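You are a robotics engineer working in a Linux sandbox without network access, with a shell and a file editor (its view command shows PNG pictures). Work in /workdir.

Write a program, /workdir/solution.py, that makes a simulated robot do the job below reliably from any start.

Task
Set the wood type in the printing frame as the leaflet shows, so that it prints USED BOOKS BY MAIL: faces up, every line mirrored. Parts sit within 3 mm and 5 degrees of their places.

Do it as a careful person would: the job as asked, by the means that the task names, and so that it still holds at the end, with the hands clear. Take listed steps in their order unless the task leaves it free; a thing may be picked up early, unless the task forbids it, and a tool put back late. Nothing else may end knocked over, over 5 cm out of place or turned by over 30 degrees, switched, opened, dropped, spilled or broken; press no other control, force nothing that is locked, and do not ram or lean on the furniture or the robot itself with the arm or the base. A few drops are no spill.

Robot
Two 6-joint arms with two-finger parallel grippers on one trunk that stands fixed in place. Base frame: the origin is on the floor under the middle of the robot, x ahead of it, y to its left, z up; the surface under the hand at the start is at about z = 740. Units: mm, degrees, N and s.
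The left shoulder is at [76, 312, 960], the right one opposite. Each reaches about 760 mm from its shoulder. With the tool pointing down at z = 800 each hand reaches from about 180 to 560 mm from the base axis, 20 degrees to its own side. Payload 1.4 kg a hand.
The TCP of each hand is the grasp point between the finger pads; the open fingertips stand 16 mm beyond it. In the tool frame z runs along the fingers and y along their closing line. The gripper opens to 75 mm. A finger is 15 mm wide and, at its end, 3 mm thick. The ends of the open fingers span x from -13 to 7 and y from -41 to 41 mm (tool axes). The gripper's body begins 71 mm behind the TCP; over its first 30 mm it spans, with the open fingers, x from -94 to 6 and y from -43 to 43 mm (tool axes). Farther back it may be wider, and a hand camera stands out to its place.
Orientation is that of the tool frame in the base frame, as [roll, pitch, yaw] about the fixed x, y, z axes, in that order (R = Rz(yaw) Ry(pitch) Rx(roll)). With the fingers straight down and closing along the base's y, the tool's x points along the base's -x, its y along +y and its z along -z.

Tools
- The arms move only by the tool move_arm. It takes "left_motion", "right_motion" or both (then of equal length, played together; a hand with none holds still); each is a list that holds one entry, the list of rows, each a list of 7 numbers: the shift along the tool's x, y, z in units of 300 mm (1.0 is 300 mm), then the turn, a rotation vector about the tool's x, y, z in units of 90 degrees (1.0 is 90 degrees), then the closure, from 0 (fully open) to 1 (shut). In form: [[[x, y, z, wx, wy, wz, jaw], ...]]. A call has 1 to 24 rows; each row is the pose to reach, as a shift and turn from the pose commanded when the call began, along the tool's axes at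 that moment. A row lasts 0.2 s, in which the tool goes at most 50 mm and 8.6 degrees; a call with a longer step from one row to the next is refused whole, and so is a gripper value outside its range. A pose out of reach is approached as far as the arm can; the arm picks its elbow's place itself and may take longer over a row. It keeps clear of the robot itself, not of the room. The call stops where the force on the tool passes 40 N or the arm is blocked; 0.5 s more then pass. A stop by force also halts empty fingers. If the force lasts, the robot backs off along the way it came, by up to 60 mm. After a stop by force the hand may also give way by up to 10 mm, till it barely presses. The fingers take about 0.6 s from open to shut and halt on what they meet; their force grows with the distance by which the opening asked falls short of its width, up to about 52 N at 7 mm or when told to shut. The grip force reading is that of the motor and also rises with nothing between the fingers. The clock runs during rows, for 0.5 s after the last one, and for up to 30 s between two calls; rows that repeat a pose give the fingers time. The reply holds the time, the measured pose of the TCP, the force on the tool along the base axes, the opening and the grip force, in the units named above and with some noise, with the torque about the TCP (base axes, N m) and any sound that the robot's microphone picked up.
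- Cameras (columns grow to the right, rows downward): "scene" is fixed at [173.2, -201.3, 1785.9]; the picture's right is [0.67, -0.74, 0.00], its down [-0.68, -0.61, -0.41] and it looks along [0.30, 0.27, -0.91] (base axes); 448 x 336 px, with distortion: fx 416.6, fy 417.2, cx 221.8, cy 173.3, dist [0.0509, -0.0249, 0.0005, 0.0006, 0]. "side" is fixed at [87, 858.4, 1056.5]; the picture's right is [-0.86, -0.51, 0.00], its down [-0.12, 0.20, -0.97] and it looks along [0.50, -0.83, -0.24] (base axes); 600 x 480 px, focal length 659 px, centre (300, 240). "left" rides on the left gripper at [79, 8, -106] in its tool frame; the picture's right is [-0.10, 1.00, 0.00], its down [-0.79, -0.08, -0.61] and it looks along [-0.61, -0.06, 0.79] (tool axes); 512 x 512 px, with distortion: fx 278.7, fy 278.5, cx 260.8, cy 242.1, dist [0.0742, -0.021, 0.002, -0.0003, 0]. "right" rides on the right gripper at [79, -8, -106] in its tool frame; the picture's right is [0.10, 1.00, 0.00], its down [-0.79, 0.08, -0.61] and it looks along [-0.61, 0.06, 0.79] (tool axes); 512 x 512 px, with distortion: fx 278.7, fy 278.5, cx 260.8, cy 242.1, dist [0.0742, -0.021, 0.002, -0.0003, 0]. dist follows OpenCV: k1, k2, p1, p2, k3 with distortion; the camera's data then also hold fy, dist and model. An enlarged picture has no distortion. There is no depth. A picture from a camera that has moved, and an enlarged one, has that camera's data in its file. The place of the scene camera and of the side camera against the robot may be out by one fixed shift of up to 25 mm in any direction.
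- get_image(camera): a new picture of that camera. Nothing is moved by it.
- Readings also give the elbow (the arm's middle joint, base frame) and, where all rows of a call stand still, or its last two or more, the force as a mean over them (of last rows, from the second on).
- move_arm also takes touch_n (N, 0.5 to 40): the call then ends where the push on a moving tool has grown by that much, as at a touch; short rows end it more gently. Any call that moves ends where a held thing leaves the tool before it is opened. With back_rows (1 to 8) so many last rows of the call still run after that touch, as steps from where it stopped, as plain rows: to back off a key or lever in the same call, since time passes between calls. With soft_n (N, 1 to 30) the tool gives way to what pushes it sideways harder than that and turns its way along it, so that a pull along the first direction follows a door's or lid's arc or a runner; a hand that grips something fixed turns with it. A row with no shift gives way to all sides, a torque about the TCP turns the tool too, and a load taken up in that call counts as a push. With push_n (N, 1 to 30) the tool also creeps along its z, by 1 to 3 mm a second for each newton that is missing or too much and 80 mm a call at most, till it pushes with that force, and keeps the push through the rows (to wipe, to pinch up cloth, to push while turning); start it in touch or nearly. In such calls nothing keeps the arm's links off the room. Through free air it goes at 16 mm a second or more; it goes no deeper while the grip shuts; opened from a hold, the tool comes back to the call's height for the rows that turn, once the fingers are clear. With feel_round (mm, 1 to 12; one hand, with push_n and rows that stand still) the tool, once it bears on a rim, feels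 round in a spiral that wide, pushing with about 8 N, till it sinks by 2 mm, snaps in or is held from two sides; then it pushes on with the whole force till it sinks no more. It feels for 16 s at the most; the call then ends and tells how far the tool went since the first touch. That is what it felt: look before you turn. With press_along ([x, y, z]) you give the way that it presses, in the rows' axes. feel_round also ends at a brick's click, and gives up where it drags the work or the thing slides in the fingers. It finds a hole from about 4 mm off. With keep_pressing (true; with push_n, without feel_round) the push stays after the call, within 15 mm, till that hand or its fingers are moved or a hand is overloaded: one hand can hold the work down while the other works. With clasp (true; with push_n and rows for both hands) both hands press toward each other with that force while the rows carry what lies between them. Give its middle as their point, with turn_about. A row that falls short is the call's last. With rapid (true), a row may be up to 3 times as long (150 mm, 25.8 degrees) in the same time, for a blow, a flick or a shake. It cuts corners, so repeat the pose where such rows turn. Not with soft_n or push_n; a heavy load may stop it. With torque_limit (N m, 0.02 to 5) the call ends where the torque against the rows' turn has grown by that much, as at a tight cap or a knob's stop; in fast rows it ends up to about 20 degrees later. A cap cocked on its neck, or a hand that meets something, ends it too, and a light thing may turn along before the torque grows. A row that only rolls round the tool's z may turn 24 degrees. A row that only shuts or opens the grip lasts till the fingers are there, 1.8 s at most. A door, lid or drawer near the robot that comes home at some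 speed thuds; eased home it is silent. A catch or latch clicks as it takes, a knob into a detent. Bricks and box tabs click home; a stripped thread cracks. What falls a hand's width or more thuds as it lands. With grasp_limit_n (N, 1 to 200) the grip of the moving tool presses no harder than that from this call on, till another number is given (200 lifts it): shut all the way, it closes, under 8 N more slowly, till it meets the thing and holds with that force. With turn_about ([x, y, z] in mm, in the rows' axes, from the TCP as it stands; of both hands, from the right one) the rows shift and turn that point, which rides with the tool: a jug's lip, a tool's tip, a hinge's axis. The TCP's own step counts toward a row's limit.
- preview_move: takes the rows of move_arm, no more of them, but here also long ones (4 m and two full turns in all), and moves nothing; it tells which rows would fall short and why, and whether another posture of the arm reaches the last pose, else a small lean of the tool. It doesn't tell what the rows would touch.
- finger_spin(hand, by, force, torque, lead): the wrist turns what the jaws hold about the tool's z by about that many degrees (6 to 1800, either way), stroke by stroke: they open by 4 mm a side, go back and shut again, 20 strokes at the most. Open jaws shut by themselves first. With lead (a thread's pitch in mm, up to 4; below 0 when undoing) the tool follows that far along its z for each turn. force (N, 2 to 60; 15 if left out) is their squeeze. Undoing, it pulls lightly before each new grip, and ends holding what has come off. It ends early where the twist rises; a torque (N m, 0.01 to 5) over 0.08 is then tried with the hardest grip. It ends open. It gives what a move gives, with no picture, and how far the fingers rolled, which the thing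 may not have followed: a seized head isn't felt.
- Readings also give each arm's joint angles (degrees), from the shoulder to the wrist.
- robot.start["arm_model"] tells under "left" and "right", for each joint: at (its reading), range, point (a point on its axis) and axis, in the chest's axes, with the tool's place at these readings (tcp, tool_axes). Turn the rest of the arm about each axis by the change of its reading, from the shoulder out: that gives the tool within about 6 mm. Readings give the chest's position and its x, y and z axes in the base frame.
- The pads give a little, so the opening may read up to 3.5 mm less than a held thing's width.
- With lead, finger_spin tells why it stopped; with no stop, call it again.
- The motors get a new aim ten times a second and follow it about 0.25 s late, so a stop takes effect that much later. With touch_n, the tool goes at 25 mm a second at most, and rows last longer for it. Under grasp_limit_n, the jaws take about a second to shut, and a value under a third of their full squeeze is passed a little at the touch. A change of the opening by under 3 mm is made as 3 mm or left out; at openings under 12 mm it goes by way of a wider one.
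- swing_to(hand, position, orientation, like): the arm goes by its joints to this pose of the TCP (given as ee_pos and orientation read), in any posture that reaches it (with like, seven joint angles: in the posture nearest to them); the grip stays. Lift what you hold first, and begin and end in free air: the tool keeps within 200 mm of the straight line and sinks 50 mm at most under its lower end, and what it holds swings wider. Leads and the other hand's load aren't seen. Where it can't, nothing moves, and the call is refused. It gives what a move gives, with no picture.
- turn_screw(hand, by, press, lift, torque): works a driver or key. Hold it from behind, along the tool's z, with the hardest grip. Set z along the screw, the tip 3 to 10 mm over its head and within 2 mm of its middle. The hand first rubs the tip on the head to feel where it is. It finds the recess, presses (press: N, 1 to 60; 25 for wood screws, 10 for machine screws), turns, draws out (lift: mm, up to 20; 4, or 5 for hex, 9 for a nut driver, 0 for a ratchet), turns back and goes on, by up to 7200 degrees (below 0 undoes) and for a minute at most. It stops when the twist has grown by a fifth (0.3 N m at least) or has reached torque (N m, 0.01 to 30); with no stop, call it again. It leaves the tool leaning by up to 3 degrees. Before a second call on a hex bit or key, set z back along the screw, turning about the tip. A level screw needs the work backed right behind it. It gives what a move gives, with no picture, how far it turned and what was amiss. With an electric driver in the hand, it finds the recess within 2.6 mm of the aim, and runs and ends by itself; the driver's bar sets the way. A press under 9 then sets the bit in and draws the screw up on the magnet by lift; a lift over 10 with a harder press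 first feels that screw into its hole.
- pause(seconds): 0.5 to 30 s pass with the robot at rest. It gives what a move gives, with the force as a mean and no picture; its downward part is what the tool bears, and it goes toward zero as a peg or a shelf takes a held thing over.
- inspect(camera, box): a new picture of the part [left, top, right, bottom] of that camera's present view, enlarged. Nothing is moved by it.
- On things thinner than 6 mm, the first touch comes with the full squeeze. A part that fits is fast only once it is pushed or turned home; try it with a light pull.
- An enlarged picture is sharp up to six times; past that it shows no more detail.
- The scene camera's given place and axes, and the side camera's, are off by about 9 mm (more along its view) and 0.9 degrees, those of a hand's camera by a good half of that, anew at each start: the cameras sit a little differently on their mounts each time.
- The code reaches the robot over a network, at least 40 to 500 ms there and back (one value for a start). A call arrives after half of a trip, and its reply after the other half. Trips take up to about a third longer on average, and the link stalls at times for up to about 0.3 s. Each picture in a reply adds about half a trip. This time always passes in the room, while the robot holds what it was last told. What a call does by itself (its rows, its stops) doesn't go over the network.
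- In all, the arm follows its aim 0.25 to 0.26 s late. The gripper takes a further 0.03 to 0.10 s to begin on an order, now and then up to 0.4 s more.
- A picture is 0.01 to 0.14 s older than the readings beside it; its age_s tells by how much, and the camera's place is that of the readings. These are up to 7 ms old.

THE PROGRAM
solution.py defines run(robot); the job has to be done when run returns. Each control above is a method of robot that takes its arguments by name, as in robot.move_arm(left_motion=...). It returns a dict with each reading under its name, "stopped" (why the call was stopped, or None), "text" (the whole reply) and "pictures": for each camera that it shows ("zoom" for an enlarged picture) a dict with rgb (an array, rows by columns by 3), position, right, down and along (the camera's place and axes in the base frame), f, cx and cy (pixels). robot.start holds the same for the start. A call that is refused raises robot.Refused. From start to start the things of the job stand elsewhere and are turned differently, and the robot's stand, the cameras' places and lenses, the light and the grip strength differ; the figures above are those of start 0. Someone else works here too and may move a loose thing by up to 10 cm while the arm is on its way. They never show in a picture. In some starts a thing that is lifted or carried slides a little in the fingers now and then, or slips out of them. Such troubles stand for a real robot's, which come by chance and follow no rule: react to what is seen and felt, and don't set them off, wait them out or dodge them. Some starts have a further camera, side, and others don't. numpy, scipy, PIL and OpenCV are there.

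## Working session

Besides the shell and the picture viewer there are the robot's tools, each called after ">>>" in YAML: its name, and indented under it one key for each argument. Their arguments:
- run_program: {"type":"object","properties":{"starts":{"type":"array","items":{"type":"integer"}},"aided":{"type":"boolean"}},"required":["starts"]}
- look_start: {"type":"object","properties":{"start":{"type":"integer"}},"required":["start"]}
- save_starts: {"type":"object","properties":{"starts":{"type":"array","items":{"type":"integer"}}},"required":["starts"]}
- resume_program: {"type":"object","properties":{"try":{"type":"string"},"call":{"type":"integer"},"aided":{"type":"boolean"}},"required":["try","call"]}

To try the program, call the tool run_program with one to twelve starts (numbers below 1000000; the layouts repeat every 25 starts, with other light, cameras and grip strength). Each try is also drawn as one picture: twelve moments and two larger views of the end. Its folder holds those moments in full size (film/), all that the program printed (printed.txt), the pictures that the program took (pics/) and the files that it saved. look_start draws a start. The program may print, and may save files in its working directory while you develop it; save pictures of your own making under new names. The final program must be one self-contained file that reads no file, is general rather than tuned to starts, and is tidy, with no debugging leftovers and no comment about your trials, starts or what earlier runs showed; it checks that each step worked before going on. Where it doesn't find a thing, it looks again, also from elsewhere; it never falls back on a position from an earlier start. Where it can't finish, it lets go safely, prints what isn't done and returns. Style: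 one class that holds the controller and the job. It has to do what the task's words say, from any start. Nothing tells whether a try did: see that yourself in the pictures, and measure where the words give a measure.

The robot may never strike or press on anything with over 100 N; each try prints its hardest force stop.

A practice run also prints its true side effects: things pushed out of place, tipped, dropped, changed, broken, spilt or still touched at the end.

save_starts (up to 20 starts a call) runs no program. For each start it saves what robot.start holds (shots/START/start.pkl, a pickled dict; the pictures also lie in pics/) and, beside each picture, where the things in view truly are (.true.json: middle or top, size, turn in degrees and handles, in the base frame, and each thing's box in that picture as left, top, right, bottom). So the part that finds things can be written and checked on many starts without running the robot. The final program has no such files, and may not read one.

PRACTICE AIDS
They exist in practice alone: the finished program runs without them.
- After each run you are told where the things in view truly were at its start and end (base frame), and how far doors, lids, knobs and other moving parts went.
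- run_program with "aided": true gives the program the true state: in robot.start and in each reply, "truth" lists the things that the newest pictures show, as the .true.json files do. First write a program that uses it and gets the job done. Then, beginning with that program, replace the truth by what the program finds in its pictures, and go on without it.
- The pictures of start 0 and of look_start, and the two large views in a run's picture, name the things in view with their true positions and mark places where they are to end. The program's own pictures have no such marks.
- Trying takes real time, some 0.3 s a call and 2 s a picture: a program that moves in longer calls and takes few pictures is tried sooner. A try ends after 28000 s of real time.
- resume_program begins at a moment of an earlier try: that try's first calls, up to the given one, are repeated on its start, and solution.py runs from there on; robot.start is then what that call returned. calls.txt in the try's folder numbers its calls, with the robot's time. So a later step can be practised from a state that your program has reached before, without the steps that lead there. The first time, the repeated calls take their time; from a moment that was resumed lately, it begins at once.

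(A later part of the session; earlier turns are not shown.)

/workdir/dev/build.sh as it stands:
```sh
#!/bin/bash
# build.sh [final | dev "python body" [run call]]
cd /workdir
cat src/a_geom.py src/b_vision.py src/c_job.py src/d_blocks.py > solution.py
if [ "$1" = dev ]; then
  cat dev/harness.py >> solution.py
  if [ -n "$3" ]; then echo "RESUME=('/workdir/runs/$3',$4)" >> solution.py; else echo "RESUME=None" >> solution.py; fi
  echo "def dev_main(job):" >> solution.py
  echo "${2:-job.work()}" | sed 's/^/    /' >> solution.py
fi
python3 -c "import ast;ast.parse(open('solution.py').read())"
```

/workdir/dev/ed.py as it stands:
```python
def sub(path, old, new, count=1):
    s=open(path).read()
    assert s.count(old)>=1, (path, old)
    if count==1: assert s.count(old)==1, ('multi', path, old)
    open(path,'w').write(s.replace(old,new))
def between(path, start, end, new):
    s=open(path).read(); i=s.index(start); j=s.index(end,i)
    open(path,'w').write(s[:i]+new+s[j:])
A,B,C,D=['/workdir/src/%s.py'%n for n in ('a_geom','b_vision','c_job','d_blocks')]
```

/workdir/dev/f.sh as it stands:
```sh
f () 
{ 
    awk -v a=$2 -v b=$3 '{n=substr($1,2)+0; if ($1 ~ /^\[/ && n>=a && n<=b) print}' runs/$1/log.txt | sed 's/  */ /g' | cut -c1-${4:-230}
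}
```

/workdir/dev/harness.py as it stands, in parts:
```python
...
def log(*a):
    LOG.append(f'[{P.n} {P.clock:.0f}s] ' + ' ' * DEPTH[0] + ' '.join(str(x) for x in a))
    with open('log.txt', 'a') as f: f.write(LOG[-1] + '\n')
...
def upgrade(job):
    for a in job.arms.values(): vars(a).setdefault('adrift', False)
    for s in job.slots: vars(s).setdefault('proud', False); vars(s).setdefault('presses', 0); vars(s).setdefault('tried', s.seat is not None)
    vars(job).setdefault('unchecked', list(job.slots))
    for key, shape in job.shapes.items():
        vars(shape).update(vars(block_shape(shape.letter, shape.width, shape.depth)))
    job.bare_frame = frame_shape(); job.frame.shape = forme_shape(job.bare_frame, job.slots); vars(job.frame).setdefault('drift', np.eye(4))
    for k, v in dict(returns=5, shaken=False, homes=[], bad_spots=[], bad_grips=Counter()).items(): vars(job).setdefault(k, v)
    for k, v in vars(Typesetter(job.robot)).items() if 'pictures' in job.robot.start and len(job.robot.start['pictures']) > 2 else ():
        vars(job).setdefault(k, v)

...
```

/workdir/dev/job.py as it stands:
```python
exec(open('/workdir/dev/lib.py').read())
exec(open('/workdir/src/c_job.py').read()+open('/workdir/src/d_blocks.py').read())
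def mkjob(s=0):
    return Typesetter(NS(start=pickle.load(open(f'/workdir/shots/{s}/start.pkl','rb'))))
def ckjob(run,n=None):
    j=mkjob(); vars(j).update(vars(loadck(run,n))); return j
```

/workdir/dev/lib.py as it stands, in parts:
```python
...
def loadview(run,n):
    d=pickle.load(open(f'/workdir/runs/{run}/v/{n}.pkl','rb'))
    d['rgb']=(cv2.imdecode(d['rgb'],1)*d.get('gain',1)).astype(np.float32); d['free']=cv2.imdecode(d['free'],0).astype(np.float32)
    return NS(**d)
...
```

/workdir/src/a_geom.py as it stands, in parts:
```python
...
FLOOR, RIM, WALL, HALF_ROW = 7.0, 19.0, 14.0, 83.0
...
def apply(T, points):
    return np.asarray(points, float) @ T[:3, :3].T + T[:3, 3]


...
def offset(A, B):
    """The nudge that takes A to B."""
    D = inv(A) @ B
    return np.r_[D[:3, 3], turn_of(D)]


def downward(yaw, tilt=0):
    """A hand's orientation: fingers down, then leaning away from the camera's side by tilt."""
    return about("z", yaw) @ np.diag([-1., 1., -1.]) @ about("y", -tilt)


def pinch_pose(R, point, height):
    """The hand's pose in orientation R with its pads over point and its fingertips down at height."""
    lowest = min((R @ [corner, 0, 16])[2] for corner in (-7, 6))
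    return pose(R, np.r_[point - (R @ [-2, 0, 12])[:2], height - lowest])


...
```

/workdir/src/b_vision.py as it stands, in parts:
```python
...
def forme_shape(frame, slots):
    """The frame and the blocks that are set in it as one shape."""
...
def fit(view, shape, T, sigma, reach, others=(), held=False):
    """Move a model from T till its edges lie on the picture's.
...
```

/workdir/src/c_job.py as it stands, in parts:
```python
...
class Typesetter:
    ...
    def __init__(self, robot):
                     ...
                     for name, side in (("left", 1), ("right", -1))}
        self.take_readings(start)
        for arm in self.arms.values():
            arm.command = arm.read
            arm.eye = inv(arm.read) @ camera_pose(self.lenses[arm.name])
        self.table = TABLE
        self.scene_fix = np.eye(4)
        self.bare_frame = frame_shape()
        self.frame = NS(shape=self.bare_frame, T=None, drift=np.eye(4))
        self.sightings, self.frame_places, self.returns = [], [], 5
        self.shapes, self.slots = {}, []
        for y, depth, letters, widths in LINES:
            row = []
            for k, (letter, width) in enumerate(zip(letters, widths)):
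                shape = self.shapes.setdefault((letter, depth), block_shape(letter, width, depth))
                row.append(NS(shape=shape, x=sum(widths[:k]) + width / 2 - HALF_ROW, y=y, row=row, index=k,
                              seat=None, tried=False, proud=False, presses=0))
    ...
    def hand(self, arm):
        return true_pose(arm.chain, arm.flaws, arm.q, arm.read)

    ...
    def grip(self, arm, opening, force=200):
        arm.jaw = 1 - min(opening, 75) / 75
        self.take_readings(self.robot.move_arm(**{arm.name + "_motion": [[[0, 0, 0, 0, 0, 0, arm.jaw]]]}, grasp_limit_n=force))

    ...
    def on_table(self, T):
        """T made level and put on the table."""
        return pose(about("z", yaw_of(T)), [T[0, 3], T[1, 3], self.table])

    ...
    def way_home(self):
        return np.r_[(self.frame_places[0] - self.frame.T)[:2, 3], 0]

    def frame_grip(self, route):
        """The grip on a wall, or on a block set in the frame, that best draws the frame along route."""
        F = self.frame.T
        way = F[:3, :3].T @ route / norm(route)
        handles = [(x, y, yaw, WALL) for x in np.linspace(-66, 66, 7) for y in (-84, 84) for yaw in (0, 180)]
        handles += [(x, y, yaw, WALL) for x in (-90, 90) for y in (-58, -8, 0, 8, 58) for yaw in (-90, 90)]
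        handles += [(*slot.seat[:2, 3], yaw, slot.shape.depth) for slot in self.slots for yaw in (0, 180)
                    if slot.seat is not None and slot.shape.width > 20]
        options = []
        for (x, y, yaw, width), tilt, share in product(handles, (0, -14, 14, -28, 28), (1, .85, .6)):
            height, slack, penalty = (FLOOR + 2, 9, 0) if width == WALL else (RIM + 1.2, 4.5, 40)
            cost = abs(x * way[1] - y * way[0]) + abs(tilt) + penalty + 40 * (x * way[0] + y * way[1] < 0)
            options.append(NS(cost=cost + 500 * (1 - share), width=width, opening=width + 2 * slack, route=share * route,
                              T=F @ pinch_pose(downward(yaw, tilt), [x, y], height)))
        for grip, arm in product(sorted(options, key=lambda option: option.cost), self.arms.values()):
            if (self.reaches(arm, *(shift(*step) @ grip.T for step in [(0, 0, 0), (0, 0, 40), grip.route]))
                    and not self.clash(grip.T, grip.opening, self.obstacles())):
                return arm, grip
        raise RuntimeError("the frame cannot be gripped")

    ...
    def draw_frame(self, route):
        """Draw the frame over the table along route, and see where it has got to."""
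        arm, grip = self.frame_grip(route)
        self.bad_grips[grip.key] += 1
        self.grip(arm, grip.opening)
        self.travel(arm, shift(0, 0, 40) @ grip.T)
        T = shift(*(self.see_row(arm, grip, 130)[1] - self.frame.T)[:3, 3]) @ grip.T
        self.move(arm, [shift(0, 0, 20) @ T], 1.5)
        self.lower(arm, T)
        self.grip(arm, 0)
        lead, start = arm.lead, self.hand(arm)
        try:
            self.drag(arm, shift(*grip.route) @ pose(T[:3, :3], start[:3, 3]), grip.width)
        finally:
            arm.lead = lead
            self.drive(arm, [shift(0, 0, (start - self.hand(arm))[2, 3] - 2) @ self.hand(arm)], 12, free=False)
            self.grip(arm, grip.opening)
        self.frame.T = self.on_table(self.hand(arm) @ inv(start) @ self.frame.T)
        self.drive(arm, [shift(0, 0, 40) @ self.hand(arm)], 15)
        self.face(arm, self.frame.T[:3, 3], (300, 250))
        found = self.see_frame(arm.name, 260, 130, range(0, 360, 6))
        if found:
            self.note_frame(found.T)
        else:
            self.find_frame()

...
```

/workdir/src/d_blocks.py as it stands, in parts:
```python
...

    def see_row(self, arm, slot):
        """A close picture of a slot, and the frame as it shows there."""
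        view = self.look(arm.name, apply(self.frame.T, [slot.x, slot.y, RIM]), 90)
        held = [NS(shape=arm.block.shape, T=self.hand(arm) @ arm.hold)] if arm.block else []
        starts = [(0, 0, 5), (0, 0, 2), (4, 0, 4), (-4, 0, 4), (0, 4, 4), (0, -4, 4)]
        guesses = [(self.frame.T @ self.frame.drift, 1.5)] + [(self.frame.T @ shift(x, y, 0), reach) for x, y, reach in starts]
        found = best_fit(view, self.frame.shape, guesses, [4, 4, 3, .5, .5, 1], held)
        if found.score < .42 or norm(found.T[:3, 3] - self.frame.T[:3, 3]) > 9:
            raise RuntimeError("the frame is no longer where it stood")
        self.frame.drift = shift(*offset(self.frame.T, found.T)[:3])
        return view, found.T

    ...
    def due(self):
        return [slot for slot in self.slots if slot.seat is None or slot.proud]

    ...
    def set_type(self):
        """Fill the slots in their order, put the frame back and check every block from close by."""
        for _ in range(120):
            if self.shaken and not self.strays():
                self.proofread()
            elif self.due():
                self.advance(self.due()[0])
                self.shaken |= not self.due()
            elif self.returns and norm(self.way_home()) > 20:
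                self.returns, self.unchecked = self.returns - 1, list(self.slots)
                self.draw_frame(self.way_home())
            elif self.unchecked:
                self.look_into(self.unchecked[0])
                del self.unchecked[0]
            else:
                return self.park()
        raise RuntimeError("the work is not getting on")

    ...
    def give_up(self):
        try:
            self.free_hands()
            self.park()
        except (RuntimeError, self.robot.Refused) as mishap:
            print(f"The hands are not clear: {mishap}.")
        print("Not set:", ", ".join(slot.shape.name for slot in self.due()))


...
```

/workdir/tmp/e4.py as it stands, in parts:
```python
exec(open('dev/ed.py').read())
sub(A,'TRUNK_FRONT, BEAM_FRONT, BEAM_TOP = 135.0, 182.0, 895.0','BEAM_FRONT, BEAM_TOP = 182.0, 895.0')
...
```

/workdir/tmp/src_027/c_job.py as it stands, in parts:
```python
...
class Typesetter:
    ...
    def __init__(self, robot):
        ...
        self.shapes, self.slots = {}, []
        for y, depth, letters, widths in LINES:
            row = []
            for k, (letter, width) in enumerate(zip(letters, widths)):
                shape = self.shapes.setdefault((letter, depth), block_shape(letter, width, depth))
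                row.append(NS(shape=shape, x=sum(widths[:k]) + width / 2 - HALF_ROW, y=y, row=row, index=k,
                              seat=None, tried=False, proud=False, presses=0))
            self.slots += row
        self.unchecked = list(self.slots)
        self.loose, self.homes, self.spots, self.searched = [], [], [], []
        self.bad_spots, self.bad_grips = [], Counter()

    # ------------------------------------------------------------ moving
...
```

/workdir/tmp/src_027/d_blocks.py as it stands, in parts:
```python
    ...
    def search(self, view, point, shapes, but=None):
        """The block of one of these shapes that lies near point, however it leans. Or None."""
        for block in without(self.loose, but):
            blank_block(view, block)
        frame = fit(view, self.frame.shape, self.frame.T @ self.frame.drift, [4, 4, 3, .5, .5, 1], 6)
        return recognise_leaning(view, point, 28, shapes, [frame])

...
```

```bash
cd /workdir && python3 - <<'EOF'
exec(open('dev/ed.py').read())
sub(C,"""            cost = abs(x * way[1] - y * way[0]) + abs(tilt) + penalty + 40 * (x * way[0] + y * way[1] < 0)
            options.append(NS(cost=cost + 500 * (1 - share), width=width, opening=width + 2 * slack, route=share * route,
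                              T=F @ pinch_pose(downward(yaw, tilt), [x, y], height)))
""","""            key = "frame", round(x), round(y), yaw
            penalty += 40 * (x * way[0] + y * way[1] < 0) + 500 * (1 - share) + 25 * self.bad_grips[key]
            options.append(NS(cost=abs(x * way[1] - y * way[0]) + abs(tilt) + penalty, key=key, x=x, y=y,
                              T=F @ pinch_pose(downward(yaw, tilt), [x, y], height), route=share * route,
                              width=width, opening=width + 2 * slack))
""")
sub(C,"""        self.frame.T = self.on_table(self.hand(arm) @ inv(start) @ self.frame.T)
""","""        self.bad_grips[grip.key] -= norm((self.hand(arm) - start)[:2, 3]) > norm(grip.route) / 2
        self.frame.T = self.on_table(self.hand(arm) @ inv(start) @ self.frame.T)
""")
sub(D,'''    def see_row(self, arm, slot):
        """A close picture of a slot, and the frame as it shows there."""
        view = self.look(arm.name, apply(self.frame.T, [slot.x, slot.y, RIM]), 90)
''','''    def see_row(self, arm, spot, radius=90):
        """A close picture of a slot or another spot on the frame, and the frame as it shows there."""
        view = self.look(arm.name, apply(self.frame.T, [spot.x, spot.y, RIM]), radius)
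''')
sub(D,"""                self.returns, self.unchecked = self.returns - 1, list(self.slots)
                self.draw_frame(self.way_home())
""","""                self.unchecked = list(self.slots)
                self.draw_frame(self.way_home())
                self.returns -= 1
""")
sub(D,"""        print("Not set:", ", ".join(slot.shape.name for slot in self.due()))
""","""        if self.due():
            print("Not set:", ", ".join(slot.shape.name for slot in self.due()))
        else:
            print("The type is set, but has not all been checked.")
        if self.frame_places and norm(self.way_home()) > 20:
            print("The frame is not back in its place.")
""")
EOF
cat > /tmp/t1.py <<'EOF'
exec(open('/workdir/dev/job.py').read())
import re
for run in sorted(glob.glob('/workdir/runs/029_*')):
    run=run.split('/')[-1]
    L=open(f'/workdir/runs/{run}/log.txt').read().split('\n')
    for i,l in enumerate(L):
        if ' draw_frame [' in l:
            look=next(x for x in L[i:] if ' look ' in x); n=int(re.match(r'\[(\d+)',look)[1]); n0=int(re.match(r'\[(\d+)',l)[1])
            cks=sorted(int(f.split('_')[-1][:-4]) for f in glob.glob(f'/workdir/runs/{run}/ck_*.pkl'))
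            job=ckjob(run,max(c for c in cks if c<=n0)); v=loadview(run,n)
            c=np.array(re.search(r'look \w+ \[(.*?)\]',look)[1].split(),float)
            if norm(c-job.frame.T[:3,3])>1: print(run,n,'frame moved since ck'); continue
            for s in job.slots:
                if all(o.seat is not None for o in s.row): s.seat[0,3]=s.x+1
            job.frame.shape=forme_shape(job.bare_frame,job.slots)
            job.look=lambda *a: v
            try: T=job.see_row(NS(name='left',block=None),NS(x=0,y=0))[1]; print(run,n,offset(job.frame.T,T), round(fit(v,job.frame.shape,T,[.1]*6,1).score,2), [round(f[4],2) for f in v.fits][:3])
            except RuntimeError as e: print(run,n,e)
EOF
time python3 /tmp/t1.py
```

```text
029_start29 55 [-0.59 -3.31  1.29 -0.27 -0.62  0.17] 0.99 [np.float64(0.76), np.float64(0.76), np.float64(0.99)]
029_start29 974 [-0.25 -0.48  2.08 -0.36 -0.75  0.19] 0.87 [np.float64(0.81), np.float64(0.81), np.float64(0.35)]
029_start30 58 [ 1.22  1.63  0.26 -0.08 -0.47 -0.21] 0.87 [np.float64(0.97), np.float64(0.97), np.float64(0.83)]
029_start30 734 [ 0.65  0.39  1.88 -0.43 -0.34 -0.08] 0.85 [np.float64(0.81), np.float64(0.82), np.float64(0.4)]
029_start31 56 [ 1.6  -1.92 -0.67 -0.32  0.35 -0.09] 0.96 [np.float64(0.94), np.float64(0.94), np.float64(0.77)]
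029_start31 659 [-0.51 -1.51  0.53 -0.39  0.33 -0.02] 0.9 [np.float64(0.39), np.float64(0.4)]
029_start31 665 [-0.91 -0.99  0.63 -0.4   0.37  0.04] 0.89 [np.float64(0.39), np.float64(0.39)]
029_start31 671 [-0.86 -0.89  0.63 -0.39  0.37  0.07] 0.91 [np.float64(0.9), np.float64(0.9), np.float64(0.35)]
029_start32 57 [ 1.3  -1.86  1.08 -0.22 -0.   -0.27] 0.9 [np.float64(0.92), np.float64(0.92), np.float64(0.73)]
029_start32 733 [-1.23 -0.93  1.43 -0.67 -0.07  0.21] 0.82 [np.float64(0.82), np.float64(0.82), np.float64(0.35)]
029_start33 56 [1.51 1.78 0.33 0.07 0.16 0.16] 0.99 [np.float64(0.99), np.float64(0.98), np.float64(0.76)]
029_start33 724 [-0.89 -0.05  0.16  0.07  0.08 -0.02] 0.86 [np.float64(0.31), np.float64(0.31)]
029_start33 730 [-0.34  1.15 -0.38  0.11  0.1   0.17] 0.87 [np.float64(0.31), np.float64(0.31)]
029_start33 736 [-0.43  1.11 -0.25  0.13  0.08  0.13] 0.87 [np.float64(0.33), np.float64(0.33)]
029_start33 742 [-0.37  1.17 -0.18  0.11  0.1   0.19] 0.89 [np.float64(0.31), np.float64(0.33)]
029_start33 748 [-1.02  0.08 -0.24  0.1   0.11  0.06] 0.88 [np.float64(0.32), np.float64(0.32)]
029_start34 55 [-0.72 -4.08  0.1  -0.38  0.06 -0.36] 0.92 [np.float64(0.92), np.float64(0.92), np.float64(0.72)]
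029_start34 712 [-0.12 -1.07  0.99 -0.31  0.03  0.18] 0.9 [np.float64(0.91), np.float64(0.91), np.float64(0.41)]
029_start35 95 [ 0.71  0.37  1.75 -0.02  0.04 -0.05] 0.99 [np.float64(0.99), np.float64(0.99), np.float64(0.8)]
029_start35 974 [-1.69  0.77  0.73 -0.66  0.5   0.02] 0.88 [np.float64(0.36), np.float64(0.36)]
029_start35 980 [-2.18 -1.04  0.24 -0.64  0.47  0.28] 0.88 [np.float64(0.84), np.float64(0.84), np.float64(0.39)]
029_start35 1058 [-0.18 -2.46  0.12 -0.63  0.3  -0.01] 0.84 [np.float64(0.82), np.float64(0.82), np.float64(0.39)]
029_start35 1126 [-0.65 -1.44  0.79 -0.6   0.48 -0.04] 0.87 [np.float64(0.35), np.float64(0.35)]
029_start35 1132 [-0.52 -1.59  1.03 -0.59  0.47  0.  ] 0.87 [np.float64(0.33), np.float64(0.33)]
029_start35 1138 [-0.76 -1.7   0.95 -0.63  0.48  0.  ] 0.87 [np.float64(0.85), np.float64(0.85), np.float64(0.39)]
029_start36 57 the frame is no longer where it stood
029_start36 64 frame moved since ck
029_start36 836 [-1.48  0.13  0.52  0.15  0.51  0.12] 0.89 [np.float64(0.89), np.float64(0.9), np.float64(0.36)]
real	0m27.542s
user	0m25.991s
sys	0m1.576s
```

```bash
cd /workdir && . dev/f.sh; f 029_start36 50 68 190 | grep -v "drive"; f 029_start36 86 96 190 | grep -v "drive" | head; ls runs/029_start36 | grep -v "^ck_"; cat runs/029_start36/printed.txt | head -20
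```

```text
[50 118s] look right [549.9 14.2 740. ] 175 f 376
[50 118s] spot_frame view [549.9 14.2 740. ] 70 [15.1 19.1 23.1 27.1 31.1 35.1 39.1 43.1 47.1]
[50 118s] -> {T=<[542.9 37. 741. ] y32.8 t2.1> score=0.89}
[50 118s] calibrate table 740.1 ['<[554. 23.9 740.1] y30.2 t0.0>'] 12
[50 118s] left [-0.8 -1.4 0.9 -0.1 -2. -0.6 1.3 0.2 -2. 5.1 1. -2.8] [-4.6 2.7 8.9 0.1 -0. -0.1]
[50 118s] right [ 0.2 -0.5 1. 1.3 2.8 1.9 0.3 -2.7 1. 4.9 5.9 -2.5] [-2.6 -1.1 4.4 -0.1 0.3 0.5]
[50 118s] align_scene
[53 129s] look scene [554. 23.9 740.1] 190 f 960
[53 129s] spot_frame view [554. 23.9 740.1] 70 [30.2]
[53 129s] -> {T=<[550. 14.1 754.2] y31.2 t0.2> score=0.86}
[53 129s] CK fetch_frame
[53 129s] fetch_frame
[53 129s] draw_frame [-182. 0. 0.]
[53 129s] frame_grip [-182. 0. 0.]
[53 129s] -> [left,{cost=4.77 width=14.00 opening=32.00 route=[-182. 0. 0.] T=<[446. 30.4 765.1] ty-59.8 t0.0>}]
[54 131s] grip left (32.0,) 31.7 0.1
[57 138s] look left [554. 23.9 740.1] 170 f 291
[57 138s] spot_frame view [554. 23.9 740.1] 10 [30.2]
[57 138s] find_frame
[60 145s] look scene [430. 0. 740.1] 300 f 595
[60 145s] spot_frame view [430. 0. 740.1] 240 range(0, 360, 6)
[60 145s] -> {T=<[503. 59. 739.9] y30.4 t0.7> score=0.98}
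[61 145s] look scene [503. 59. 739.9] 150 f 1202
[61 145s] spot_frame view [503. 59. 739.9] 15 [30.43]
[61 145s] -> {T=<[502.9 59.2 740.5] y30.4 t0.3> score=1.00}
[61 145s] draw_frame [-130.9 0. 0. ]
[61 145s] frame_grip [-130.9 0. 0. ]
[61 145s] -> [left,{cost=4.41 width=14.00 opening=32.00 route=[-130.9 0. 0. ] T=<[394.9 65.4 765.1] ty-59.6 t0.0>}]
[62 148s] grip left (32.0,) 31.7 0.0
[64 153s] look left [502.9 59.2 740.1] 170 f 291
[64 153s] spot_frame view [502.9 59.2 740.1] 10 [30.4]
[64 153s] -> {T=<[501. 56. 739.3] y30.0 t0.6> score=0.86}
[68 160s] grip left (0,) 14.0 50.1
[87 189s] look left [371.5 55.5 740.1] 260 f 291
[87 189s] spot_frame view [371.5 55.5 740.1] 130 [ 30.4 36.4 42.4 48.4 54.4 60.4 66.4 72.4 78.4 84.4 90.4 96.4 102.4 108.4 114.4 120.4 126.4 132.4 138.4 144.4 150.4 156.4 162.4 168.4 174.4 1
[87 189s] -> {T=<[374.2 54.5 740.4] y30.5 t0.7> score=0.90}
[87 189s] CK study_frame
[87 189s] study_frame 4
[89 195s] look left [374.2 54.5 740.1] 175 f 296
[89 195s] spot_frame view [374.2 54.5 740.1] 70 [14.5 18.5 22.5 26.5 30.5 34.5 38.5 42.5 46.5]
[89 195s] -> {T=<[374.2 51.3 739.5] y30.5 t0.4> score=0.79}
[91 201s] look left [374.2 54.5 740.1] 175 f 298
[91 201s] spot_frame view [374.2 54.5 740.1] 70 [14.5 18.5 22.5 26.5 30.5 34.5 38.5 42.5 46.5]
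calls.txt
film
film.png
log.txt
pics
printed.txt
solution.py
v
Taking stock again: the blank block is not seen to sit in its slot.
The type is set, and the frame stands 12 mm from where it stood.
set 18 real 1565 s; calls 933 ; mishaps 2
```

```bash
cd /workdir && python3 - <<'EOF'
exec(open('dev/ed.py').read())
sub(C,"self.frame = NS(shape=self.bare_frame, T=None, drift=np.eye(4))","self.frame = NS(shape=self.bare_frame, T=None, drift=np.eye(4), home=None)")
sub(C,"""        return np.r_[(self.frame_places[0] - self.frame.T)[:2, 3], 0]
""","""        \"\"\"The way back to where the frame stood when it was first taken hold of.\"\"\"
        return np.zeros(3) if self.frame.home is None else np.r_[(self.frame.home - self.frame.T)[:2, 3], 0]
""")
sub(C,"""        lead, start = arm.lead, self.hand(arm)
""","""        lead, start = arm.lead, self.hand(arm)
        if self.frame.home is None:
            self.frame.home = self.frame.T
""")
sub(D,"        if self.frame_places and norm(self.way_home()) > 20:","        if norm(self.way_home()) > 20:")
sub('dev/harness.py',"vars(job.frame).setdefault('drift', np.eye(4))","vars(job.frame).setdefault('drift', np.eye(4)); vars(job.frame).setdefault('home', job.frame_places[0] if len(job.frame_places) > 1 else None)")
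EOF
tail -3 runs/029_start33/calls.txt | cut -c1-200; cat runs/029_start33/printed.txt; dev/build.sh dev; cp -r src tmp/src_030
```

```text
876 1769.8 s inspect
877 1775.0 s move_arm
878 1776.0 s move_arm
Taking stock again: the star block is no longer where it lay.
Taking stock again: the star block is not to be seen.
Taking stock again: the large B block is not to be seen.
The type is set, and the frame stands 132 mm from where it stood.
set 18 real 1480 s; calls 878 ; mishaps 5
```

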